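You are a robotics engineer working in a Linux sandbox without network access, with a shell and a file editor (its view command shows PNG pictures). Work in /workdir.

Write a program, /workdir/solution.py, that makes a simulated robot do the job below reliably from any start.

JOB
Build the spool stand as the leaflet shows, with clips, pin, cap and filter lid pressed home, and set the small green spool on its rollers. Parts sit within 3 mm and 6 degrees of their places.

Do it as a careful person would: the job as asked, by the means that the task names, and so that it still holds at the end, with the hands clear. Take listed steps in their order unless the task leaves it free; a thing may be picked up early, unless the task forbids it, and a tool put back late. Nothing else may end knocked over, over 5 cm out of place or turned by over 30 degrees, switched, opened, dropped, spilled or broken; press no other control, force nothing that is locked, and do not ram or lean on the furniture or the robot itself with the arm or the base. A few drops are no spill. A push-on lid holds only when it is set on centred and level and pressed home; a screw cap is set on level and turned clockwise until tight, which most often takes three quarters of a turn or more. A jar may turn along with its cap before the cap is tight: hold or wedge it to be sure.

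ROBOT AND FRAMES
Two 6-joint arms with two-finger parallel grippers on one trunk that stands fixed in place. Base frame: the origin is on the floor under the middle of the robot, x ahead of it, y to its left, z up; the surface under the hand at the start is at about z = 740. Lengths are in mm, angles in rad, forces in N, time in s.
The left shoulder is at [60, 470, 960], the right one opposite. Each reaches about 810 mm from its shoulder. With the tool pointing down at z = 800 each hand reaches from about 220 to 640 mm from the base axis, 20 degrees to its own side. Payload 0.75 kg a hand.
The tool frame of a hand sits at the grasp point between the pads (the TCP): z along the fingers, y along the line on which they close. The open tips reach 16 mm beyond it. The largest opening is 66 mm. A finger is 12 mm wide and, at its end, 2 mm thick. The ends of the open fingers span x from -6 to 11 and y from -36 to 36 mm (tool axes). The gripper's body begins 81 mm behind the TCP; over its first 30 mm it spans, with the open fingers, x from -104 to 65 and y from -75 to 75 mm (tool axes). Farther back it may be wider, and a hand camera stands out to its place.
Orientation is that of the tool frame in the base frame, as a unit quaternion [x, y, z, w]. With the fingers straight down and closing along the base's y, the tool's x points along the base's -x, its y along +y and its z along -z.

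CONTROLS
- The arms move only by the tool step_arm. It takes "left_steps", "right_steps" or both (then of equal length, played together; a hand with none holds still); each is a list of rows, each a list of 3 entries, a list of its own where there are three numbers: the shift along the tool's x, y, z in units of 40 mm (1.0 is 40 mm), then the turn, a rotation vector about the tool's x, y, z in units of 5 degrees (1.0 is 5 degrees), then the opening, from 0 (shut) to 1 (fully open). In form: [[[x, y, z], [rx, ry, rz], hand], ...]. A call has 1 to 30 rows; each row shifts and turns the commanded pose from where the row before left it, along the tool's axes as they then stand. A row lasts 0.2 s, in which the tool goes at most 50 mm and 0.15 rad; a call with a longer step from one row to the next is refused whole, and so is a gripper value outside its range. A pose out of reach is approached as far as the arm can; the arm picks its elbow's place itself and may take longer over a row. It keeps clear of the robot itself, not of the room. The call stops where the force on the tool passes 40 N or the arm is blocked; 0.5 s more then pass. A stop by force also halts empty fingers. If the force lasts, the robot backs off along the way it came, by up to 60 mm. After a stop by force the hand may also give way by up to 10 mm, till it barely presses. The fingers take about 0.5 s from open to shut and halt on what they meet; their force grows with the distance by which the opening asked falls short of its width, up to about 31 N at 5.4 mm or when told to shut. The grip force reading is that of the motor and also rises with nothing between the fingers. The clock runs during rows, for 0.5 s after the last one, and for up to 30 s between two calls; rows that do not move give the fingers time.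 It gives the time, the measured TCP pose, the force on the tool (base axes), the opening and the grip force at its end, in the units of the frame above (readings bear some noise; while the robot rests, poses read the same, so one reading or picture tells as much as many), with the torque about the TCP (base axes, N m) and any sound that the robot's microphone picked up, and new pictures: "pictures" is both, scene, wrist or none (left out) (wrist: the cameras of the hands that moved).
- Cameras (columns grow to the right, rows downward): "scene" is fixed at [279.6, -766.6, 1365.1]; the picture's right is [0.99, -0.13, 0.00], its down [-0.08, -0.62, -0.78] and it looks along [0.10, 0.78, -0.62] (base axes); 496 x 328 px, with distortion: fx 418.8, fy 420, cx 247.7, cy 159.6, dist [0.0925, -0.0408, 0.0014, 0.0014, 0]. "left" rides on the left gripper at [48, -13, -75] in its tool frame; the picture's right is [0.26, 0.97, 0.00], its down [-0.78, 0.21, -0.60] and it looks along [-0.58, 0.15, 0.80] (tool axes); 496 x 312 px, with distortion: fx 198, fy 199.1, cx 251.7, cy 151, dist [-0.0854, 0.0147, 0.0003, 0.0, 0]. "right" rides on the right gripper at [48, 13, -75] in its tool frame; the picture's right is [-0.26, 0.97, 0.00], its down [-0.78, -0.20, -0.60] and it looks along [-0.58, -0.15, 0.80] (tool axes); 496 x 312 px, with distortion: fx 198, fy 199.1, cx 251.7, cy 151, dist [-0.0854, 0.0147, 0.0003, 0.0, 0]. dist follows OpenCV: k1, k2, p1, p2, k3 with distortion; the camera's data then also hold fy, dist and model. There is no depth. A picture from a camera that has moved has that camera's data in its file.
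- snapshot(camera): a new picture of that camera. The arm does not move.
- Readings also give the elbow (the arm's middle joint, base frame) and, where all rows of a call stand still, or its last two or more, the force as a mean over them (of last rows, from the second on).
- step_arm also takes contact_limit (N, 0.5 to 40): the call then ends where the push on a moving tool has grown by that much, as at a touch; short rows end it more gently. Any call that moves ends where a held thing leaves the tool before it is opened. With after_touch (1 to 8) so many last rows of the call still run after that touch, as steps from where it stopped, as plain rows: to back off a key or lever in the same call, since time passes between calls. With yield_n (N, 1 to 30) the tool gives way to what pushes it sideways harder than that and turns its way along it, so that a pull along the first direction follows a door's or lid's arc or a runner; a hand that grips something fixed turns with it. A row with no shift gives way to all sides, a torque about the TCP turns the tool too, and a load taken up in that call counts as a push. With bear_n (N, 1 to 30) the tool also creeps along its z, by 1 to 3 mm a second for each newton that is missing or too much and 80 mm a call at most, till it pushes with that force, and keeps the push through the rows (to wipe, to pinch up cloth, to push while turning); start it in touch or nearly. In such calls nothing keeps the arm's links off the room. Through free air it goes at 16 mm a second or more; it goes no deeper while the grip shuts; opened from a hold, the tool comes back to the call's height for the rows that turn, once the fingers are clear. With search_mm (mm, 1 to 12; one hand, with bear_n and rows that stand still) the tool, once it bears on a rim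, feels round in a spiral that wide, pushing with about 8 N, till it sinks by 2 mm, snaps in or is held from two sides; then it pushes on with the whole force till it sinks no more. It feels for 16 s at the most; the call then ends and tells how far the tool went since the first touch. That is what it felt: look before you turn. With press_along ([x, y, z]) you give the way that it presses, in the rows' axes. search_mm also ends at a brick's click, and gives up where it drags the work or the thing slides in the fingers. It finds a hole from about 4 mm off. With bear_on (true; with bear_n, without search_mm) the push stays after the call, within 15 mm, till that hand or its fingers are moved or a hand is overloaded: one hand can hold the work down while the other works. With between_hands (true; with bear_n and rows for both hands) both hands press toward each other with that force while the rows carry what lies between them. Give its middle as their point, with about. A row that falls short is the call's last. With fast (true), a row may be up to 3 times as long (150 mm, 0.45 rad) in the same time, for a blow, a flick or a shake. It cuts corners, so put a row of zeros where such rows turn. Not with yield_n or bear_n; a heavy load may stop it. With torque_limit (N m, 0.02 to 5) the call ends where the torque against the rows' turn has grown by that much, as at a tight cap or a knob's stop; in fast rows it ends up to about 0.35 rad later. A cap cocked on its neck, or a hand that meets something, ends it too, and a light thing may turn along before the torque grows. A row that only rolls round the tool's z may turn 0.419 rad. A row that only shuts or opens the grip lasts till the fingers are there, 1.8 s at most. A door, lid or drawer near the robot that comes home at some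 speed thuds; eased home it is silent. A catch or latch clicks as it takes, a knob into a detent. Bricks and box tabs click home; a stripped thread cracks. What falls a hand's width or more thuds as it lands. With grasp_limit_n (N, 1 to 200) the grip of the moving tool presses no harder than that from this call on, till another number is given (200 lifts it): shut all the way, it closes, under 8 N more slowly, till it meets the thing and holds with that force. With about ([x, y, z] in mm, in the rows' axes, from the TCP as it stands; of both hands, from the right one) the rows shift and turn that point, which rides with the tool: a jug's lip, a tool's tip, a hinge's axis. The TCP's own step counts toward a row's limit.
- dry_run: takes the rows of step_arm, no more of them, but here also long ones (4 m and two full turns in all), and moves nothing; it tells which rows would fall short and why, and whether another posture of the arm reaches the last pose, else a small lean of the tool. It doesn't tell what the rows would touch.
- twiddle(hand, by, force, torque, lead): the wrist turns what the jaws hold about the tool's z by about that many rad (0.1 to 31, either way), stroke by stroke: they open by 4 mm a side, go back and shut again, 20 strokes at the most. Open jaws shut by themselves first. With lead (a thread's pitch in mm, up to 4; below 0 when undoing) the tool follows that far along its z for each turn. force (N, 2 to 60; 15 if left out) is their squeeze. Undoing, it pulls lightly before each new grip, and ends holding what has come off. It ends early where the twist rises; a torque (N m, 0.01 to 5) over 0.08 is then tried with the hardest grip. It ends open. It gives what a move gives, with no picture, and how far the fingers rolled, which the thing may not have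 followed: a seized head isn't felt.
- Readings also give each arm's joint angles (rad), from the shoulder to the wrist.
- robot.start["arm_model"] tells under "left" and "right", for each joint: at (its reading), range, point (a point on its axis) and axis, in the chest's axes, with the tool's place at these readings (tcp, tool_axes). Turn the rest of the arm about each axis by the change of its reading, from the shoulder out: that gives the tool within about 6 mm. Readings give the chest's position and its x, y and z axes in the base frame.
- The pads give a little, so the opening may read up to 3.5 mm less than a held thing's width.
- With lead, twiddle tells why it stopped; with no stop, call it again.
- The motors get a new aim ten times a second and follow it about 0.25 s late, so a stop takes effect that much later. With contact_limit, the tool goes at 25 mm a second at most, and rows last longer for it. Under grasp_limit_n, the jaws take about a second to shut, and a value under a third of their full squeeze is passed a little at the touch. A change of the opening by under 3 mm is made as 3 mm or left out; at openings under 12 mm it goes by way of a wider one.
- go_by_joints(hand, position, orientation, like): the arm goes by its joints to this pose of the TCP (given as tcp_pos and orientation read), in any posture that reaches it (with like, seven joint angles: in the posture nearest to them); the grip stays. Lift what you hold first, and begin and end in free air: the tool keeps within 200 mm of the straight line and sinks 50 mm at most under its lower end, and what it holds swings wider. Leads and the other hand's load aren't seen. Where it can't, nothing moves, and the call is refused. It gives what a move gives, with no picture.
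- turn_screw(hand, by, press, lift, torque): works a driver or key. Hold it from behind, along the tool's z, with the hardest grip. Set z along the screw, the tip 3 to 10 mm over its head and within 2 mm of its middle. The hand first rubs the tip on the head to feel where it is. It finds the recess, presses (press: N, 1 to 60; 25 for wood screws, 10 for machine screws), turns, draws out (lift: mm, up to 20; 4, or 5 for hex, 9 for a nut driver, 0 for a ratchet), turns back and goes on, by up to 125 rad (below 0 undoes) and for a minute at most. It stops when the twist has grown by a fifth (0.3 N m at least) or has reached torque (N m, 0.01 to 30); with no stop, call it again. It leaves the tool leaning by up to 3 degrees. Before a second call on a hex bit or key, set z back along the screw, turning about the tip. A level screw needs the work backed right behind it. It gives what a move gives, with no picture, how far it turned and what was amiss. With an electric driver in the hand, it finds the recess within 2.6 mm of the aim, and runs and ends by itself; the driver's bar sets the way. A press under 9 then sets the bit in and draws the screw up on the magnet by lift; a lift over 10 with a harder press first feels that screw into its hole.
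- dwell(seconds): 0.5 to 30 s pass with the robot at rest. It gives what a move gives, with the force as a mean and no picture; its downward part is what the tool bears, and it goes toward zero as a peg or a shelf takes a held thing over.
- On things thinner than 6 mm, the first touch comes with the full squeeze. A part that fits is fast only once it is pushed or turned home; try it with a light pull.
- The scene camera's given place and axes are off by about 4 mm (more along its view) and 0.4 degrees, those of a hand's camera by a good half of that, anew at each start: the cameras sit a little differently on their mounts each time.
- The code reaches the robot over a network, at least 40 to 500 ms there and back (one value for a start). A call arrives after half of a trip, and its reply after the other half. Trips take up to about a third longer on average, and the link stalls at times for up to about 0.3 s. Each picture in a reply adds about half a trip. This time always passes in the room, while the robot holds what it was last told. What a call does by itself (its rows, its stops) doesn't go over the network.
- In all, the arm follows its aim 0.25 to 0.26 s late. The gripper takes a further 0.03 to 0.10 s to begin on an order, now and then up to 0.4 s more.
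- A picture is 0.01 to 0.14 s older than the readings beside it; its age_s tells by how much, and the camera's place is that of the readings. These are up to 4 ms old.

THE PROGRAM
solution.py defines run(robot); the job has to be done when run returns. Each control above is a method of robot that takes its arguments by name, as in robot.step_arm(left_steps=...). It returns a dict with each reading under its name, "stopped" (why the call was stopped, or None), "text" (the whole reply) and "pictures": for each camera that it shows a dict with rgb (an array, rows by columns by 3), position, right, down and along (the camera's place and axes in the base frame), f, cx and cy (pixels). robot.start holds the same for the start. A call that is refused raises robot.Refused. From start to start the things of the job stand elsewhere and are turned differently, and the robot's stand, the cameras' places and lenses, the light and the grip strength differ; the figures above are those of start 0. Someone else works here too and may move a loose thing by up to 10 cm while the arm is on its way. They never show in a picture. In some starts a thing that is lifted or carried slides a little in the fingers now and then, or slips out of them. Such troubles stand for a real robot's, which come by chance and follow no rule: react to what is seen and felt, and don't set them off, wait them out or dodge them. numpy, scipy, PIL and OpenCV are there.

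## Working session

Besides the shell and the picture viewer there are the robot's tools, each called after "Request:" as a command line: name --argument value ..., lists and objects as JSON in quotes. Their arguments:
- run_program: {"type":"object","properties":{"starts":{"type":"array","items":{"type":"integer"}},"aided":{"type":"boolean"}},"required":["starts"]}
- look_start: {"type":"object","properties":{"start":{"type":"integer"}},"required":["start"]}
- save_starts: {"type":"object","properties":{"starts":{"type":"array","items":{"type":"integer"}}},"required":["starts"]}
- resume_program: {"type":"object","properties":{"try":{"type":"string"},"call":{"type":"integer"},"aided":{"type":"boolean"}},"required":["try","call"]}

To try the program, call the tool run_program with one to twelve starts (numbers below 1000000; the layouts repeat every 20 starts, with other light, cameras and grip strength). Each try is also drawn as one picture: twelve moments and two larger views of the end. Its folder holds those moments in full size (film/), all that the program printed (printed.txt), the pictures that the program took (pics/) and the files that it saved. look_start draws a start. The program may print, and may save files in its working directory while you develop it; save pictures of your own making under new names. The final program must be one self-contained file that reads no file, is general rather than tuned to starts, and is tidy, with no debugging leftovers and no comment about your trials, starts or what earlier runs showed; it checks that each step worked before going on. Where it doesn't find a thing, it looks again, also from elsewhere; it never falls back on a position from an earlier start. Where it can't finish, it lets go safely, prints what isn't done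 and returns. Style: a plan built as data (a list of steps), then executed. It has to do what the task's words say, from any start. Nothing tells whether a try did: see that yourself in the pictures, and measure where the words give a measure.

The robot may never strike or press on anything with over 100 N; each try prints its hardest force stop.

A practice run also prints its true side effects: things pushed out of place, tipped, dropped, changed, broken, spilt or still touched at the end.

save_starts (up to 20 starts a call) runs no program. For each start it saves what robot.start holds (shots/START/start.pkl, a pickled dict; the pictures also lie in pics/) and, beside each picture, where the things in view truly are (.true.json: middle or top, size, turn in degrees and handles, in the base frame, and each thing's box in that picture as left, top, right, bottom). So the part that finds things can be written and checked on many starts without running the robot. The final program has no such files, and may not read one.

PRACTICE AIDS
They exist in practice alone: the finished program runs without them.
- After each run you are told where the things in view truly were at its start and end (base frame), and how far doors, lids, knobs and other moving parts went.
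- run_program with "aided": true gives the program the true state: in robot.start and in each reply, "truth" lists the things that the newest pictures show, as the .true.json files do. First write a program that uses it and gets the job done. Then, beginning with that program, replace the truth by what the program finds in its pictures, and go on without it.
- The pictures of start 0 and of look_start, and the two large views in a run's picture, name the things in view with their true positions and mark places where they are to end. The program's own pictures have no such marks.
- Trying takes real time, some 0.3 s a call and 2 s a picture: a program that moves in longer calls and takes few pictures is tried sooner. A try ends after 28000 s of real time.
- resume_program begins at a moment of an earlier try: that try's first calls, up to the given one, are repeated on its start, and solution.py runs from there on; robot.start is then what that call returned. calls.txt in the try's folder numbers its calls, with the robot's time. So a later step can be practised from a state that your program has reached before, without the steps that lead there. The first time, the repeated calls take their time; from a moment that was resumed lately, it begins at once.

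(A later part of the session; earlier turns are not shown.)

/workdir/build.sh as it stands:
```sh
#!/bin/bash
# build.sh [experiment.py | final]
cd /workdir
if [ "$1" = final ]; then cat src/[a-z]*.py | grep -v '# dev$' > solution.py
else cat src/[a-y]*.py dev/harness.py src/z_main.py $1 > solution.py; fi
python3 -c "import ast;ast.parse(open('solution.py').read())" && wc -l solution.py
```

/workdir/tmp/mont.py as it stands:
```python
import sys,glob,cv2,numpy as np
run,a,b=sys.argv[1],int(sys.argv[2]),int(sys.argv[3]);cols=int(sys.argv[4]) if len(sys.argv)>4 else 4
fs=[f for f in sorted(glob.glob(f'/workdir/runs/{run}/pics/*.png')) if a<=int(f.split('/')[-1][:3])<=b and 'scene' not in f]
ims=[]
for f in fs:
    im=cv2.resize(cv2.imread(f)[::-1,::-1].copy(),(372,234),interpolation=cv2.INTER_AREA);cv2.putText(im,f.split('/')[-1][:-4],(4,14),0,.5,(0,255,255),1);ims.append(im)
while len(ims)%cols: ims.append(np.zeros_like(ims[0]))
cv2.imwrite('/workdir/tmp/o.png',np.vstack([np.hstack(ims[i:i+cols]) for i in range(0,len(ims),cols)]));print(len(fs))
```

Request:
run_program --starts '[448,449,450,451,452,453,454,455,456,457,458,459]'

```text
start 448: the program ran to its end; ended at 1306 s after 524 calls; force stops 0; side effects: stand spool on the floor; picture: runs/049_start448/film.png
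truly, at the start (base frame, mm): spool stand base middle [447.0, 13.0, 750.0], turned 153.0 degrees; side cheek middle [361.0, 335.0, 770.0], turned -80.0 degrees; spool roller middle [396.0, 251.0, 758.0], turned -80.0 degrees; side cheek middle [420.0, 346.0, 770.0], turned -80.0 degrees; spool roller middle [406.0, 197.0, 758.0], turned -80.0 degrees; filter pot middle [433.0, -193.0, 761.0], turned -82.0 degrees; filter wad middle [442.0, -263.0, 759.0], turned -82.0 degrees; guide pulley middle [517.0, -253.0, 751.0], turned -82.0 degrees; small green spool middle [513.0, 309.0, 814.0], turned -80.0 degrees; axle clip middle [358.0, -198.0, 756.0], turned -82.0 degrees; axle clip middle [365.0, -253.0, 756.0], turned -82.0 degrees; axle clip middle [373.0, -307.0, 756.0], turned -82.0 degrees; axle clip middle [380.0, -362.0, 756.0], turned -82.0 degrees; filter lid middle [452.0, -337.0, 752.0], turned -82.0 degrees; pulley pin middle [507.0, -183.0, 764.0], turned -82.0 degrees; pin cap middle [527.0, -327.0, 751.0], turned -82.0 degrees
truly, at the end (base frame, mm): spool stand base middle [407.0, -22.0, 750.0], turned -32.0 degrees; side cheek middle [348.0, -27.0, 772.0], turned -32.0 degrees; spool roller middle [352.0, 23.0, 772.0], turned -37.0 degrees; side cheek middle [422.0, 81.0, 745.0], turned 146.0 degrees; spool roller middle [402.0, -19.0, 777.0], turned 143.0 degrees; filter pot middle [451.0, -49.0, 763.0], turned -75.0 degrees; guide pulley middle [492.0, -75.0, 767.0], turned 49.0 degrees; axle clip middle [380.0, -47.0, 798.0], turned 149.0 degrees; axle clip middle [316.0, -7.0, 798.0], turned -32.0 degrees; axle clip middle [376.0, 81.0, 747.0], turned -34.0 degrees; axle clip middle [439.0, 38.0, 747.0], turned -34.0 degrees; filter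 lid middle [451.0, -49.0, 782.0], turned -42.0 degrees; pin cap middle [492.0, -75.0, 783.0], turned -32.0 degrees; spool stand parts tray middle [453.0, 303.0, 746.0], turned -81.0 degrees; spool stand fittings tray middle [450.0, -281.0, 748.0], turned -83.0 degrees
spool on the rollers, attempt 1: the part is not to be seen in its place
spool on the rollers, attempt 2: the part is not to be seen in its place
spool on the rollers, attempt 3: the part is not to be seen in its place
spool on the rollers, attempt 4: no hand reaches both the part and its place
Giving up: no hand reaches both the part and its place. Not done: spool on the rollers.

start 449: the program ran to its end; ended at 638 s after 281 calls; force stops 0; side effects: none; picture: runs/049_start449/film.png
truly, at the start (base frame, mm): spool stand base middle [422.0, 25.0, 750.0], turned 23.0 degrees; side cheek middle [312.0, 371.0, 770.0], turned -88.0 degrees; spool roller middle [334.0, 282.0, 758.0], turned -88.0 degrees; side cheek middle [372.0, 372.0, 770.0], turned -88.0 degrees; spool roller middle [336.0, 227.0, 758.0], turned -88.0 degrees; filter pot middle [395.0, -167.0, 761.0], turned -92.0 degrees; filter wad middle [393.0, -237.0, 759.0], turned -92.0 degrees; guide pulley middle [468.0, -239.0, 751.0], turned -92.0 degrees; small green spool middle [458.0, 321.0, 814.0], turned -88.0 degrees; axle clip middle [320.0, -159.0, 756.0], turned -92.0 degrees; axle clip middle [318.0, -214.0, 756.0], turned -92.0 degrees; axle clip middle [317.0, -269.0, 756.0], turned -92.0 degrees; axle clip middle [315.0, -324.0, 756.0], turned -92.0 degrees; filter lid middle [390.0, -312.0, 752.0], turned -92.0 degrees; pulley pin middle [470.0, -169.0, 764.0], turned -92.0 degrees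; pin cap middle [465.0, -314.0, 751.0], turned -92.0 degrees
truly, at the end (base frame, mm): spool stand base middle [376.0, -34.0, 750.0], turned -20.0 degrees; side cheek middle [319.0, -49.0, 772.0], turned -20.0 degrees; spool roller middle [295.0, -3.0, 780.0], turned -20.0 degrees; spool roller middle [367.0, -31.0, 780.0], turned 160.0 degrees; filter pot middle [423.0, -52.0, 763.0], turned -98.0 degrees; guide pulley middle [470.0, -69.0, 767.0], turned -88.0 degrees; small green spool middle [332.0, -16.0, 851.0], turned -20.0 degrees; axle clip middle [355.0, -62.0, 798.0], turned 158.0 degrees; axle clip middle [284.0, -36.0, 798.0], turned 159.0 degrees; filter lid middle [423.0, -52.0, 782.0], turned -68.0 degrees; pin cap middle [470.0, -69.0, 783.0], turned -72.0 degrees; spool stand parts tray middle [398.0, 319.0, 746.0], turned -89.0 degrees; spool stand fittings tray middle [394.0, -251.0, 748.0], turned -91.0 degrees
wad in the pot, attempt 1: the part is not as it was
The spool stand is built and the spool is on its rollers.

start 450: the program ran to its end; ended at 558 s after 276 calls; force stops 0; side effects: none; picture: runs/049_start450/film.png
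truly, at the start (base frame, mm): spool stand base middle [416.0, 19.0, 750.0], turned 26.0 degrees; side cheek middle [348.0, 370.0, 770.0], turned -95.0 degrees; spool roller middle [359.0, 280.0, 758.0], turned -95.0 degrees; side cheek middle [407.0, 364.0, 770.0], turned -95.0 degrees; spool roller middle [354.0, 225.0, 758.0], turned -95.0 degrees; filter pot middle [394.0, -228.0, 761.0], turned -77.0 degrees; filter wad middle [410.0, -296.0, 759.0], turned -77.0 degrees; guide pulley middle [483.0, -279.0, 751.0], turned -77.0 degrees; small green spool middle [487.0, 303.0, 814.0], turned -95.0 degrees; axle clip middle [320.0, -240.0, 756.0], turned -77.0 degrees; axle clip middle [333.0, -294.0, 756.0], turned -77.0 degrees; axle clip middle [345.0, -347.0, 756.0], turned -77.0 degrees; axle clip middle [358.0, -401.0, 756.0], turned -77.0 degrees; filter lid middle [428.0, -369.0, 752.0], turned -77.0 degrees; pulley pin middle [467.0, -211.0, 764.0], turned -77.0 degrees; pin cap middle [501.0, -352.0, 751.0], turned -77.0 degrees
truly, at the end (base frame, mm): spool stand base middle [381.0, -25.0, 750.0], turned -25.0 degrees; side cheek middle [323.0, -36.0, 772.0], turned -25.0 degrees; side cheek middle [352.0, 26.0, 772.0], turned -25.0 degrees; spool roller middle [373.0, -21.0, 780.0], turned 156.0 degrees; filter pot middle [428.0, -46.0, 763.0], turned -64.0 degrees; guide pulley middle [472.0, -66.0, 767.0], turned -79.0 degrees; small green spool middle [338.0, -5.0, 851.0], turned -24.0 degrees; axle clip middle [386.0, 10.0, 798.0], turned -25.0 degrees; axle clip middle [317.0, 42.0, 798.0], turned 155.0 degrees; axle clip middle [358.0, -52.0, 798.0], turned 155.0 degrees; axle clip middle [289.0, -20.0, 798.0], turned -25.0 degrees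; filter lid middle [428.0, -46.0, 782.0], turned -29.0 degrees; pin cap middle [473.0, -66.0, 783.0], turned -62.0 degrees; spool stand fittings tray middle [417.0, -305.0, 748.0], turned -76.0 degrees; spool stand parts tray middle [427.0, 305.0, 746.0], turned -95.0 degrees
roller in its notches, attempt 1: the part is not in the fingers
The spool stand is built and the spool is on its rollers.

start 451: the program ran to its end; ended at 745 s after 314 calls; force stops 0; side effects: none; picture: runs/049_start451/film.png
truly, at the start (base frame, mm): spool stand base middle [473.0, 44.0, 750.0], turned -91.0 degrees; side cheek middle [366.0, 410.0, 770.0], turned -95.0 degrees; spool roller middle [379.0, 319.0, 758.0], turned -95.0 degrees; side cheek middle [426.0, 405.0, 770.0], turned -95.0 degrees; spool roller middle [374.0, 265.0, 758.0], turned -95.0 degrees; filter pot middle [446.0, -149.0, 761.0], turned -87.0 degrees; filter wad middle [450.0, -219.0, 759.0], turned -87.0 degrees; guide pulley middle [525.0, -215.0, 751.0], turned -87.0 degrees; small green spool middle [506.0, 345.0, 814.0], turned -95.0 degrees; axle clip middle [371.0, -148.0, 756.0], turned -87.0 degrees; axle clip middle [374.0, -203.0, 756.0], turned -87.0 degrees; axle clip middle [377.0, -258.0, 756.0], turned -87.0 degrees; axle clip middle [379.0, -313.0, 756.0], turned -87.0 degrees; filter lid middle [454.0, -294.0, 752.0], turned -87.0 degrees; pulley pin middle [521.0, -146.0, 764.0], turned -87.0 degrees; pin cap middle [529.0, -290.0, 751.0], turned -87.0 degrees
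truly, at the end (base frame, mm): spool stand base middle [417.0, 2.0, 750.0], turned -30.0 degrees; side cheek middle [360.0, -4.0, 772.0], turned -30.0 degrees; spool roller middle [343.0, 44.0, 780.0], turned -30.0 degrees; side cheek middle [393.0, 55.0, 772.0], turned 150.0 degrees; spool roller middle [409.0, 6.0, 780.0], turned 151.0 degrees; filter pot middle [462.0, -24.0, 763.0], turned -72.0 degrees; guide pulley middle [505.0, -48.0, 767.0], turned 52.0 degrees; small green spool middle [376.0, 25.0, 851.0], turned -30.0 degrees; axle clip middle [393.0, -23.0, 798.0], turned 149.0 degrees; axle clip middle [326.0, 14.0, 798.0], turned -29.0 degrees; axle clip middle [360.0, 73.0, 798.0], turned -28.0 degrees; axle clip middle [426.0, 36.0, 798.0], turned -29.0 degrees; filter lid middle [462.0, -24.0, 782.0], turned -56.0 degrees; pin cap middle [505.0, -48.0, 783.0], turned -56.0 degrees; spool stand parts tray middle [446.0, 349.0, 746.0], turned -95.0 degrees; spool stand fittings tray middle [452.0, -230.0, 748.0], turned -87.0 degrees
The spool stand is built and the spool is on its rollers.

start 452: the program ran to its end; ended at 616 s after 300 calls; force stops 0; side effects: none; picture: runs/049_start452/film.png
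truly, at the start (base frame, mm): spool stand base middle [341.0, -16.0, 750.0], turned -98.0 degrees; side cheek middle [348.0, 395.0, 770.0], turned -103.0 degrees; spool roller middle [347.0, 304.0, 758.0], turned -103.0 degrees; side cheek middle [406.0, 382.0, 770.0], turned -103.0 degrees; spool roller middle [335.0, 251.0, 758.0], turned -103.0 degrees; filter pot middle [424.0, -245.0, 761.0], turned -105.0 degrees; filter wad middle [406.0, -312.0, 759.0], turned -105.0 degrees; guide pulley middle [478.0, -332.0, 751.0], turned -105.0 degrees; small green spool middle [477.0, 311.0, 814.0], turned -103.0 degrees; axle clip middle [353.0, -220.0, 756.0], turned -105.0 degrees; axle clip middle [339.0, -273.0, 756.0], turned -105.0 degrees; axle clip middle [324.0, -327.0, 756.0], turned -105.0 degrees; axle clip middle [310.0, -380.0, 756.0], turned -105.0 degrees; filter lid middle [387.0, -385.0, 752.0], turned -105.0 degrees; pulley pin middle [497.0, -264.0, 764.0], turned -105.0 degrees; pin cap middle [459.0, -404.0, 751.0], turned -105.0 degrees
truly, at the end (base frame, mm): spool stand base middle [380.0, -21.0, 750.0], turned -41.0 degrees; side cheek middle [321.0, -14.0, 772.0], turned -42.0 degrees; spool roller middle [372.0, -15.0, 780.0], turned 138.0 degrees; filter pot middle [418.0, -55.0, 763.0], turned -85.0 degrees; guide pulley middle [455.0, -88.0, 767.0], turned -126.0 degrees; small green spool middle [344.0, 11.0, 851.0], turned -42.0 degrees; axle clip middle [293.0, 11.0, 798.0], turned -42.0 degrees; axle clip middle [350.0, -40.0, 798.0], turned -42.0 degrees; filter lid middle [418.0, -55.0, 782.0], turned -56.0 degrees; pin cap middle [455.0, -87.0, 783.0], turned -67.0 degrees; spool stand fittings tray middle [406.0, -324.0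, 748.0], turned -105.0 degrees; spool stand parts tray middle [418.0, 323.0, 746.0], turned -103.0 degrees
cheek in its slot, attempt 1: the part stands proud of its place
The spool stand is built and the spool is on its rollers.

start 453: the program ran to its end; ended at 641 s after 291 calls; force stops 0; side effects: none; picture: runs/049_start453/film.png
truly, at the start (base frame, mm): spool stand base middle [405.0, -4.0, 750.0], turned -166.0 degrees; side cheek middle [320.0, 395.0, 770.0], turned -94.0 degrees; spool roller middle [333.0, 305.0, 758.0], turned -94.0 degrees; side cheek middle [380.0, 390.0, 770.0], turned -94.0 degrees; spool roller middle [329.0, 250.0, 758.0], turned -94.0 degrees; filter pot middle [420.0, -167.0, 761.0], turned -94.0 degrees; filter wad middle [415.0, -236.0, 759.0], turned -94.0 degrees; guide pulley middle [490.0, -242.0, 751.0], turned -94.0 degrees; small green spool middle [461.0, 331.0, 814.0], turned -94.0 degrees; axle clip middle [346.0, -156.0, 756.0], turned -94.0 degrees; axle clip middle [342.0, -211.0, 756.0], turned -94.0 degrees; axle clip middle [338.0, -266.0, 756.0], turned -94.0 degrees; axle clip middle [333.0, -321.0, 756.0], turned -94.0 degrees; filter lid middle [409.0, -311.0, 752.0], turned -94.0 degrees; pulley pin middle [495.0, -172.0, 764.0], turned -94.0 degrees; pin cap middle [484.0, -317.0, 751.0], turned -94.0 degrees
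truly, at the end (base frame, mm): spool stand base middle [382.0, -10.0, 750.0], turned -30.0 degrees; side cheek middle [324.0, -16.0, 772.0], turned -30.0 degrees; spool roller middle [308.0, 33.0, 780.0], turned -30.0 degrees; filter pot middle [426.0, -36.0, 763.0], turned -78.0 degrees; guide pulley middle [469.0, -61.0, 767.0], turned -110.0 degrees; small green spool middle [341.0, 13.0, 851.0], turned -30.0 degrees; axle clip middle [357.0, -35.0, 798.0], turned 149.0 degrees; axle clip middle [291.0, 3.0, 798.0], turned -30.0 degrees; filter lid middle [426.0, -36.0, 782.0], turned -57.0 degrees; pin cap middle [469.0, -61.0, 783.0], turned -63.0 degrees; spool stand parts tray middle [401.0, 334.0, 746.0], turned -94.0 degrees; spool stand fittings tray middle [418.0, -248.0, 748.0], turned -94.0 degrees
The spool stand is built and the spool is on its rollers.

start 454: the program ran to its end; ended at 678 s after 339 calls; force stops 0; side effects: none; picture: runs/049_start454/film.png
truly, at the start (base frame, mm): spool stand base middle [344.0, 90.0, 750.0], turned 96.0 degrees; side cheek middle [329.0, 453.0, 770.0], turned -89.0 degrees; spool roller middle [351.0, 364.0, 758.0], turned -89.0 degrees; side cheek middle [389.0, 454.0, 770.0], turned -89.0 degrees; spool roller middle [352.0, 309.0, 758.0], turned -89.0 degrees; filter pot middle [400.0, -157.0, 761.0], turned -87.0 degrees; filter wad middle [404.0, -226.0, 759.0], turned -87.0 degrees; guide pulley middle [479.0, -222.0, 751.0], turned -87.0 degrees; small green spool middle [475.0, 402.0, 814.0], turned -89.0 degrees; axle clip middle [325.0, -156.0, 756.0], turned -87.0 degrees; axle clip middle [328.0, -211.0, 756.0], turned -87.0 degrees; axle clip middle [332.0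, -266.0, 756.0], turned -87.0 degrees; axle clip middle [335.0, -321.0, 756.0], turned -87.0 degrees; filter lid middle [409.0, -301.0, 752.0], turned -87.0 degrees; pulley pin middle [475.0, -152.0, 764.0], turned -87.0 degrees; pin cap middle [484.0, -297.0, 751.0], turned -87.0 degrees
truly, at the end (base frame, mm): spool stand base middle [372.0, -7.0, 750.0], turned -24.0 degrees; side cheek middle [315.0, -19.0, 772.0], turned -24.0 degrees; spool roller middle [294.0, 28.0, 780.0], turned -24.0 degrees; side cheek middle [343.0, 43.0, 772.0], turned 156.0 degrees; spool roller middle [363.0, -3.0, 780.0], turned -24.0 degrees; filter pot middle [438.0, -150.0, 761.0], turned -87.0 degrees; filter wad middle [439.0, -220.0, 759.0], turned -87.0 degrees; guide pulley middle [509.0, -217.0, 751.0], turned -87.0 degrees; small green spool middle [475.0, 404.0, 814.0], turned -89.0 degrees; axle clip middle [377.0, 27.0, 798.0], turned -25.0 degrees; axle clip middle [308.0, 59.0, 798.0], turned -24.0 degrees; axle clip middle [394.0, -265.0, 751.0], turned -97.0 degrees; axle clip middle [369.0, -313.0, 756.0], turned -87.0 degrees; filter lid middle [444.0, -295.0, 752.0], turned -86.0 degrees; pulley pin middle [508.0, -146.0, 764.0], turned -84.0 degrees; pin cap middle [512.0, -291.0, 751.0], turned -88.0 degrees
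roller in its notches, attempt 1: the part is not in the fingers
clip over an axle, attempt 1: the part does not go home
clip over an axle, attempt 1: the part is not as it was
clip over an axle, attempt 2: the part is not in the fingers
clip over an axle, attempt 3: the part is not in the fingers
clip over an axle, attempt 4: the part is not in the fingers
clip over an axle, attempt 5: the fingers do not get round the part
clip over an axle, attempt 6: the part is not in the fingers
clip over an axle, attempt 7: the fingers do not get round the part
clip over an axle, attempt 8: the part is not in the fingers
Giving up: the part is not in the fingers. Not done: clip over an axle, clip over an axle, filter pot in its hole, wad in the pot, lid on the pot, pin in its hole, pulley on the pin, cap on the pin, spool on the rollers.

start 455: the program ran to its end; ended at 641 s after 322 calls; force stops 0; side effects: none; picture: runs/049_start455/film.png
truly, at the start (base frame, mm): spool stand base middle [466.0, 52.0, 750.0], turned -74.0 degrees; side cheek middle [360.0, 396.0, 770.0], turned -95.0 degrees; spool roller middle [373.0, 305.0, 758.0], turned -95.0 degrees; side cheek middle [420.0, 391.0, 770.0], turned -95.0 degrees; spool roller middle [368.0, 251.0, 758.0], turned -95.0 degrees; filter pot middle [479.0, -203.0, 761.0], turned -106.0 degrees; filter wad middle [459.0, -270.0, 759.0], turned -106.0 degrees; guide pulley middle [531.0, -291.0, 751.0], turned -106.0 degrees; small green spool middle [500.0, 330.0, 814.0], turned -95.0 degrees; axle clip middle [408.0, -177.0, 756.0], turned -106.0 degrees; axle clip middle [393.0, -230.0, 756.0], turned -106.0 degrees; axle clip middle [378.0, -283.0, 756.0], turned -106.0 degrees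; axle clip middle [362.0, -336.0, 756.0], turned -106.0 degrees; filter lid middle [439.0, -342.0, 752.0], turned -106.0 degrees; pulley pin middle [551.0, -223.0, 764.0], turned -106.0 degrees; pin cap middle [511.0, -363.0, 751.0], turned -106.0 degrees
truly, at the end (base frame, mm): spool stand base middle [392.0, -25.0, 750.0], turned -41.0 degrees; side cheek middle [334.0, -20.0, 772.0], turned -41.0 degrees; side cheek middle [379.0, 32.0, 772.0], turned 139.0 degrees; spool roller middle [386.0, -18.0, 780.0], turned -41.0 degrees; filter pot middle [430.0, -58.0, 763.0], turned -94.0 degrees; guide pulley middle [467.0, -92.0, 767.0], turned -169.0 degrees; small green spool middle [357.0, 7.0, 851.0], turned -41.0 degrees; axle clip middle [305.0, 5.0, 798.0], turned -41.0 degrees; axle clip middle [363.0, -45.0, 798.0], turned -42.0 degrees; axle clip middle [407.0, 7.0, 798.0], turned -41.0 degrees; axle clip middle [350.0, 57.0, 798.0], turned -41.0 degrees; filter lid middle [430.0, -58.0, 782.0], turned -89.0 degrees; pin cap middle [467.0, -92.0, 783.0], turned -116.0 degrees; spool stand parts tray middle [441.0, 334.0, 746.0], turned -95.0 degrees; spool stand fittings tray middle [460.0, -282.0, 748.0], turned -106.0 degrees
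roller in its notches, attempt 1: the part stands proud of its place
The spool stand is built and the spool is on its rollers.

start 456: the program ran to its end; ended at 742 s after 370 calls; force stops 0; side effects: none; picture: runs/049_start456/film.png
truly, at the start (base frame, mm): spool stand base middle [484.0, 33.0, 750.0], turned 47.0 degrees; side cheek middle [364.0, 355.0, 770.0], turned -74.0 degrees; spool roller middle [409.0, 275.0, 758.0], turned -74.0 degrees; side cheek middle [422.0, 372.0, 770.0], turned -74.0 degrees; spool roller middle [424.0, 223.0, 758.0], turned -74.0 degrees; filter pot middle [455.0, -168.0, 761.0], turned -88.0 degrees; filter wad middle [458.0, -238.0, 759.0], turned -88.0 degrees; guide pulley middle [533.0, -235.0, 751.0], turned -88.0 degrees; small green spool middle [518.0, 345.0, 814.0], turned -74.0 degrees; axle clip middle [380.0, -167.0, 756.0], turned -88.0 degrees; axle clip middle [382.0, -222.0, 756.0], turned -88.0 degrees; axle clip middle [384.0, -277.0, 756.0], turned -88.0 degrees; axle clip middle [387.0, -331.0, 756.0], turned -88.0 degrees; filter lid middle [461.0, -313.0, 752.0], turned -88.0 degrees; pin cap middle [536.0, -310.0, 751.0], turned -88.0 degrees; spool stand fittings tray middle [463.0, -248.0, 748.0], turned -88.0 degrees
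truly, at the end (base frame, mm): spool stand base middle [429.0, -13.0, 750.0], turned -23.0 degrees; side cheek middle [372.0, -26.0, 772.0], turned -23.0 degrees; spool roller middle [421.0, -10.0, 780.0], turned 157.0 degrees; filter pot middle [476.0, -33.0, 763.0], turned -100.0 degrees; guide pulley middle [522.0, -52.0, 767.0], turned -88.0 degrees; small green spool middle [385.0, 5.0, 851.0], turned -23.0 degrees; axle clip middle [407.0, -41.0, 798.0], turned 156.0 degrees; axle clip middle [337.0, -12.0, 798.0], turned 156.0 degrees; filter lid middle [476.0, -33.0, 782.0], turned -69.0 degrees; pin cap middle [522.0, -52.0, 783.0], turned -75.0 degrees; spool stand parts tray middle [461.0, 327.0, 746.0], turned -74.0 degrees; spool stand fittings tray middle [472.0, -243.0, 748.0], turned -88.0 degrees
cap on the pin, attempt 1: the part is not as it was
spool on the rollers, attempt 1: the part sits off its middle
The spool stand is built and the spool is on its rollers.

start 457: the program ran to its end; ended at 554 s after 254 calls; force stops 0; side effects: none; picture: runs/049_start457/film.png
truly, at the start (base frame, mm): spool stand base middle [396.0, 18.0, 750.0], turned -140.0 degrees; side cheek middle [321.0, 359.0, 770.0], turned -80.0 degrees; spool roller middle [356.0, 274.0, 758.0], turned -80.0 degrees; side cheek middle [381.0, 369.0, 770.0], turned -80.0 degrees; spool roller middle [366.0, 220.0, 758.0], turned -80.0 degrees; filter pot middle [425.0, -254.0, 761.0], turned -102.0 degrees; filter wad middle [409.0, -322.0, 759.0], turned -102.0 degrees; guide pulley middle [483.0, -338.0, 751.0], turned -102.0 degrees; small green spool middle [473.0, 331.0, 814.0], turned -80.0 degrees; axle clip middle [352.0,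 -233.0, 756.0], turned -102.0 degrees; axle clip middle [341.0, -286.0, 756.0], turned -102.0 degrees; axle clip middle [329.0, -340.0, 756.0], turned -102.0 degrees; axle clip middle [317.0, -394.0, 756.0], turned -102.0 degrees; filter lid middle [393.0, -395.0, 752.0], turned -102.0 degrees; pulley pin middle [498.0, -270.0, 764.0], turned -102.0 degrees; pin cap middle [466.0, -412.0, 751.0], turned -102.0 degrees
truly, at the end (base frame, mm): spool stand base middle [316.0, -43.0, 750.0], turned -106.0 degrees; side cheek middle [362.0, -7.0, 772.0], turned -106.0 degrees; side cheek middle [297.0, 12.0, 772.0], turned 74.0 degrees; spool roller middle [320.0, -34.0, 780.0], turned -106.0 degrees; guide pulley middle [289.0, -140.0, 767.0], turned -70.0 degrees; small green spool middle [330.0, 3.0, 851.0], turned -106.0 degrees; axle clip middle [307.0, 49.0, 798.0], turned -107.0 degrees; axle clip middle [286.0, -24.0, 798.0], turned -106.0 degrees; filter lid middle [302.0, -92.0, 782.0], turned -71.0 degrees; pin cap middle [288.0, -139.0, 783.0], turned -55.0 degrees; spool stand fittings tray middle [409.0, -334.0, 748.0], turned -102.0 degrees; spool stand parts tray middle [414.0, 320.0, 746.0], turned -80.0 degrees
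The spool stand is built and the spool is on its rollers.

start 458: the program ran to its end; ended at 516 s after 270 calls; force stops 0; side effects: none; picture: runs/049_start458/film.png
truly, at the start (base frame, mm): spool stand base middle [429.0, -9.0, 750.0], turned -52.0 degrees; side cheek middle [363.0, 339.0, 770.0], turned -85.0 degrees; spool roller middle [391.0, 252.0, 758.0], turned -85.0 degrees; side cheek middle [423.0, 345.0, 770.0], turned -85.0 degrees; spool roller middle [396.0, 198.0, 758.0], turned -85.0 degrees; filter pot middle [475.0, -221.0, 761.0], turned -88.0 degrees; filter wad middle [477.0, -291.0, 759.0], turned -88.0 degrees; guide pulley middle [552.0, -288.0, 751.0], turned -88.0 degrees; small green spool middle [512.0, 299.0, 814.0], turned -85.0 degrees; axle clip middle [399.0, -219.0, 756.0], turned -88.0 degrees; axle clip middle [401.0, -274.0, 756.0], turned -88.0 degrees; axle clip middle [403.0, -329.0, 756.0], turned -88.0 degrees; axle clip middle [405.0, -384.0, 756.0], turned -88.0 degrees; filter lid middle [480.0, -366.0, 752.0], turned -88.0 degrees; pin cap middle [555.0, -363.0, 751.0], turned -88.0 degrees; spool stand fittings tray middle [482.0, -301.0, 748.0], turned -88.0 degrees
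truly, at the end (base frame, mm): spool stand base middle [423.0, -22.0, 750.0], turned -42.0 degrees; side cheek middle [365.0, -15.0, 772.0], turned -42.0 degrees; side cheek middle [410.0, 35.0, 772.0], turned -42.0 degrees; spool roller middle [415.0, -16.0, 780.0], turned 138.0 degrees; filter pot middle [461.0, -57.0, 763.0], turned -66.0 degrees; guide pulley middle [497.0, -90.0, 767.0], turned -152.0 degrees; small green spool middle [387.0, 10.0, 851.0], turned -42.0 degrees; axle clip middle [337.0, 11.0, 798.0], turned -42.0 degrees; axle clip middle [393.0, -40.0, 798.0], turned -43.0 degrees; filter lid middle [461.0, -57.0, 782.0], turned -74.0 degrees; pin cap middle [496.0, -90.0, 783.0], turned -108.0 degrees; spool stand parts tray middle [453.0, 293.0, 746.0], turned -85.0 degrees; spool stand fittings tray middle [481.0, -302.0, 748.0], turned -88.0 degrees
The spool stand is built and the spool is on its rollers.

start 459: the program ran to its end; ended at 664 s after 310 calls; force stops 0; side effects: none; picture: runs/049_start459/film.png
truly, at the start (base frame, mm): spool stand base middle [333.0, 90.0, 750.0], turned 81.0 degrees; side cheek middle [310.0, 447.0, 770.0], turned -90.0 degrees; spool roller middle [329.0, 358.0, 758.0], turned -90.0 degrees; side cheek middle [370.0, 447.0, 770.0], turned -90.0 degrees; spool roller middle [329.0, 303.0, 758.0], turned -90.0 degrees; filter pot middle [432.0, -132.0, 761.0], turned -92.0 degrees; filter wad middle [429.0, -202.0, 759.0], turned -92.0 degrees; guide pulley middle [504.0, -206.0, 751.0], turned -92.0 degrees; small green spool middle [455.0, 392.0, 814.0], turned -90.0 degrees; axle clip middle [357.0, -124.0, 756.0], turned -92.0 degrees; axle clip middle [355.0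, -179.0, 756.0], turned -92.0 degrees; axle clip middle [352.0, -234.0, 756.0], turned -92.0 degrees; axle clip middle [350.0, -289.0, 756.0], turned -92.0 degrees; filter lid middle [426.0, -277.0, 752.0], turned -92.0 degrees; pulley pin middle [507.0, -136.0, 764.0], turned -92.0 degrees; pin cap middle [501.0, -281.0, 751.0], turned -92.0 degrees
truly, at the end (base frame, mm): spool stand base middle [320.0, 30.0, 750.0], turned 143.0 degrees; side cheek middle [338.0, -26.0, 772.0], turned -37.0 degrees; spool roller middle [328.0, 25.0, 780.0], turned -36.0 degrees; side cheek middle [379.0, 29.0, 772.0], turned 143.0 degrees; spool roller middle [389.0, -22.0, 780.0], turned 143.0 degrees; filter pot middle [279.0, 62.0, 763.0], turned -74.0 degrees; filter wad middle [279.0, 62.0, 771.0], turned -71.0 degrees; guide pulley middle [502.0, -206.0, 751.0], turned -92.0 degrees; small green spool middle [455.0, 390.0, 814.0], turned -90.0 degrees; axle clip middle [308.0, -3.0, 798.0], turned -38.0 degrees; axle clip middle [368.0, -49.0, 798.0], turned -38.0 degrees; axle clip middle [409.0, 6.0, 798.0], turned -37.0 degrees; axle clip middle [349.0, 52.0, 798.0], turned -37.0 degrees; filter lid middle [425.0, -279.0, 752.0], turned -92.0 degrees; pulley pin middle [505.0, -136.0, 764.0], turned -92.0 degrees; pin cap middle [500.0, -281.0, 751.0], turned -92.0 degrees
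cheek in its slot, attempt 1: the part stands proud of its place
roller in its notches, attempt 1: the part is not in the fingers
wad in the pot, attempt 1: the part stands proud of its place
wad in the pot, attempt 2: the part is not in the fingers
wad in the pot, attempt 3: the part is nowhere to be seen
Giving up: the part is nowhere to be seen. Not done: wad in the pot, lid on the pot, pin in its hole, pulley on the pin, cap on the pin, spool on the rollers.
```

```bash
cd /workdir && cp -r runs/049_start448 runs/049_start454 runs/049_start459 /tmp/ 2>/dev/null; ls runs/049_start448/pics/*.png | sed 's/.*\///;s/.png//' | tr '\n' ' ' | tail -c 1000; python3 tmp/mont.py 049_start448 300 372 5
```

```text
_right 347_left 348_left 351_left 353_left 354_right 358_right 359_right 361_left 362_left 370_left 371_left 382_left 383_left 393_left 394_left 408_left 409_left 414_left 415_left 422_left 423_left 429_left 430_left 438_left 439_left 446_left 447_left 454_left 455_left 464_left 465_left 466_left 468_left 469_left 471_left 472_left 473_left 478_left 480_left 481_right 484_right 487_left 488_left 498_left 499_left 500_left 502_left 503_left 504_left 505_left 511_left 513_left 514_left 522_left 523_left 524_left 528_left 529_left 530_left 531_left 532_left 533_left 534_left 535_left 536_left 537_left 538_left 539_left 540_left 541_left 542_left 544_left 545_left 546_left 547_left 548_left 549_left 550_left 551_left 552_left 553_left 554_left 556_right 557_right 559_right 560_right 561_right 562_right 563_right 564_right 565_right 566_right 567_right 568_right 569_right 570_right 571_right 572_right 573_right 575_right 576_right 577_right 578_right 579_right 580_right 581_right 582_right 25
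```

View /workdir/tmp/o.png

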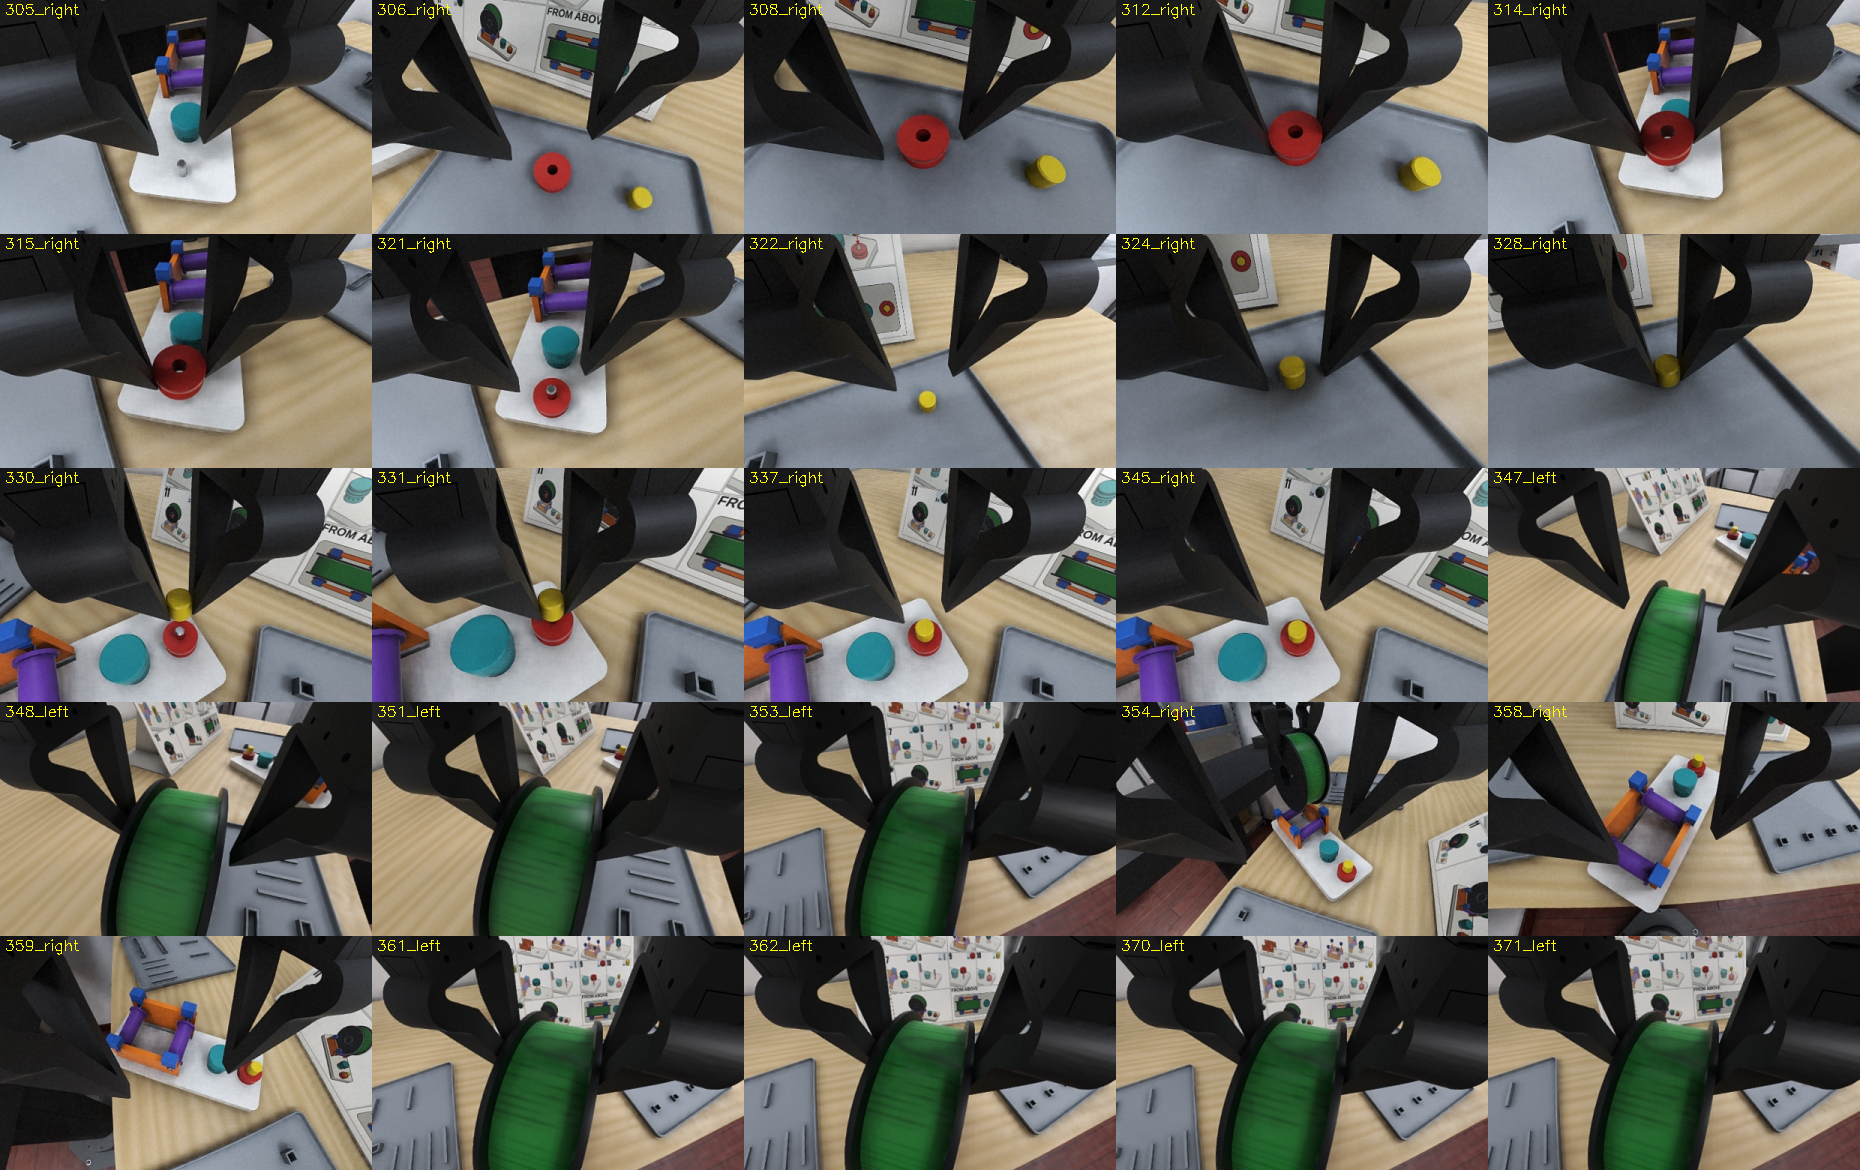

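```bash
cd /workdir && ./build.sh && python3 tmp/mont.py 049_start459 195 262 5
```

```text
2316 solution.py
23
```

Request:
run_program --starts '[448,454,459]' --aided true

```text
start 448: the program ran to its end; ended at 693 s after 294 calls; force stops 0; side effects: none; picture: runs/050_start448/film.png
truly, at the start (base frame, mm): spool stand base middle [447.0, 13.0, 750.0], turned 153.0 degrees; side cheek middle [361.0, 335.0, 770.0], turned -80.0 degrees; spool roller middle [396.0, 251.0, 758.0], turned -80.0 degrees; side cheek middle [420.0, 346.0, 770.0], turned -80.0 degrees; spool roller middle [406.0, 197.0, 758.0], turned -80.0 degrees; filter pot middle [433.0, -193.0, 761.0], turned -82.0 degrees; filter wad middle [442.0, -263.0, 759.0], turned -82.0 degrees; guide pulley middle [517.0, -253.0, 751.0], turned -82.0 degrees; small green spool middle [513.0, 309.0, 814.0], turned -80.0 degrees; axle clip middle [358.0, -198.0, 756.0], turned -82.0 degrees; axle clip middle [365.0, -253.0, 756.0], turned -82.0 degrees; axle clip middle [373.0, -307.0, 756.0], turned -82.0 degrees; axle clip middle [380.0, -362.0, 756.0], turned -82.0 degrees; filter lid middle [452.0, -337.0, 752.0], turned -82.0 degrees; pulley pin middle [507.0, -183.0, 764.0], turned -82.0 degrees; pin cap middle [527.0, -327.0, 751.0], turned -82.0 degrees
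truly, at the end (base frame, mm): spool stand base middle [404.0, -23.0, 750.0], turned -32.0 degrees; side cheek middle [346.0, -26.0, 772.0], turned -32.0 degrees; spool roller middle [332.0, 23.0, 780.0], turned -32.0 degrees; side cheek middle [383.0, 31.0, 772.0], turned 148.0 degrees; spool roller middle [396.0, -19.0, 780.0], turned 148.0 degrees; filter pot middle [447.0, -50.0, 763.0], turned -77.0 degrees; guide pulley middle [489.0, -76.0, 767.0], turned 163.0 degrees; small green spool middle [365.0, 4.0, 851.0], turned -33.0 degrees; axle clip middle [378.0, -46.0, 798.0], turned 147.0 degrees; axle clip middle [351.0, 52.0, 798.0], turned -33.0 degrees; axle clip middle [314.0, -6.0, 798.0], turned -33.0 degrees; axle clip middle [415.0, 11.0, 798.0], turned -33.0 degrees; filter lid middle [447.0, -50.0, 782.0], turned -54.0 degrees; pin cap middle [490.0, -76.0, 783.0], turned -28.0 degrees; spool stand fittings tray middle [448.0, -273.0, 748.0], turned -82.0 degrees; spool stand parts tray middle [454.0, 297.0, 746.0], turned -80.0 degrees

start 454: the program ran to its end; ended at 620 s after 294 calls; force stops 0; side effects: none; picture: runs/050_start454/film.png
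truly, at the start (base frame, mm): spool stand base middle [344.0, 90.0, 750.0], turned 96.0 degrees; side cheek middle [329.0, 453.0, 770.0], turned -89.0 degrees; spool roller middle [351.0, 364.0, 758.0], turned -89.0 degrees; side cheek middle [389.0, 454.0, 770.0], turned -89.0 degrees; spool roller middle [352.0, 309.0, 758.0], turned -89.0 degrees; filter pot middle [400.0, -157.0, 761.0], turned -87.0 degrees; filter wad middle [404.0, -226.0, 759.0], turned -87.0 degrees; guide pulley middle [479.0, -222.0, 751.0], turned -87.0 degrees; small green spool middle [475.0, 402.0, 814.0], turned -89.0 degrees; axle clip middle [325.0, -156.0, 756.0], turned -87.0 degrees; axle clip middle [328.0, -211.0, 756.0], turned -87.0 degrees; axle clip middle [332.0, -266.0, 756.0], turned -87.0 degrees; axle clip middle [335.0, -321.0, 756.0], turned -87.0 degrees; filter lid middle [409.0, -301.0, 752.0], turned -87.0 degrees; pulley pin middle [475.0, -152.0, 764.0], turned -87.0 degrees; pin cap middle [484.0, -297.0, 751.0], turned -87.0 degrees
truly, at the end (base frame, mm): spool stand base middle [366.0, -18.0, 750.0], turned -23.0 degrees; side cheek middle [310.0, -31.0, 772.0], turned -22.0 degrees; spool roller middle [358.0, -14.0, 780.0], turned 157.0 degrees; filter pot middle [414.0, -38.0, 763.0], turned -69.0 degrees; guide pulley middle [459.0, -56.0, 767.0], turned -123.0 degrees; small green spool middle [323.0, 1.0, 851.0], turned -23.0 degrees; axle clip middle [345.0, -46.0, 798.0], turned 156.0 degrees; axle clip middle [275.0, -17.0, 798.0], turned 156.0 degrees; filter lid middle [414.0, -38.0, 782.0], turned -59.0 degrees; pin cap middle [459.0, -56.0, 783.0], turned -71.0 degrees; spool stand parts tray middle [415.0, 401.0, 746.0], turned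 -89.0 degrees; spool stand fittings tray middle [410.0, -240.0, 748.0], turned -86.0 degrees; spool stand leaflet middle [704.0, 216.0, 873.0], turned -76.0 degrees

start 459: the program ran to its end; ended at 694 s after 323 calls; force stops 0; side effects: none; picture: runs/050_start459/film.png
truly, at the start (base frame, mm): spool stand base middle [333.0, 90.0, 750.0], turned 81.0 degrees; side cheek middle [310.0, 447.0, 770.0], turned -90.0 degrees; spool roller middle [329.0, 358.0, 758.0], turned -90.0 degrees; side cheek middle [370.0, 447.0, 770.0], turned -90.0 degrees; spool roller middle [329.0, 303.0, 758.0], turned -90.0 degrees; filter pot middle [432.0, -132.0, 761.0], turned -92.0 degrees; filter wad middle [429.0, -202.0, 759.0], turned -92.0 degrees; guide pulley middle [504.0, -206.0, 751.0], turned -92.0 degrees; small green spool middle [455.0, 392.0, 814.0], turned -90.0 degrees; axle clip middle [357.0, -124.0, 756.0], turned -92.0 degrees; axle clip middle [355.0, -179.0, 756.0], turned -92.0 degrees; axle clip middle [352.0, -234.0, 756.0], turned -92.0 degrees; axle clip middle [350.0, -289.0, 756.0], turned -92.0 degrees; filter lid middle [426.0, -277.0, 752.0], turned -92.0 degrees; pulley pin middle [507.0, -136.0, 764.0], turned -92.0 degrees; pin cap middle [501.0, -281.0, 751.0], turned -92.0 degrees
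truly, at the end (base frame, mm): spool stand base middle [316.0, 25.0, 750.0], turned 143.0 degrees; side cheek middle [333.0, -31.0, 772.0], turned -37.0 degrees; side cheek middle [374.0, 24.0, 772.0], turned 143.0 degrees; spool roller middle [384.0, -27.0, 780.0], turned -37.0 degrees; filter pot middle [275.0, 57.0, 763.0], turned -81.0 degrees; guide pulley middle [236.0, 86.0, 767.0], turned 75.0 degrees; small green spool middle [353.0, -4.0, 851.0], turned -37.0 degrees; axle clip middle [303.0, -8.0, 798.0], turned -37.0 degrees; axle clip middle [364.0, -54.0, 798.0], turned -37.0 degrees; filter lid middle [275.0, 57.0, 782.0], turned -60.0 degrees; pin cap middle [236.0, 87.0, 784.0], turned -50.0 degrees; spool stand parts tray middle [395.0, 392.0, 746.0], turned -91.0 degrees; spool stand fittings tray middle [434.0, -217.0, 748.0], turned -92.0 degrees; spool stand leaflet middle [666.0, 232.0, 873.0], turned -90.0 degrees
```

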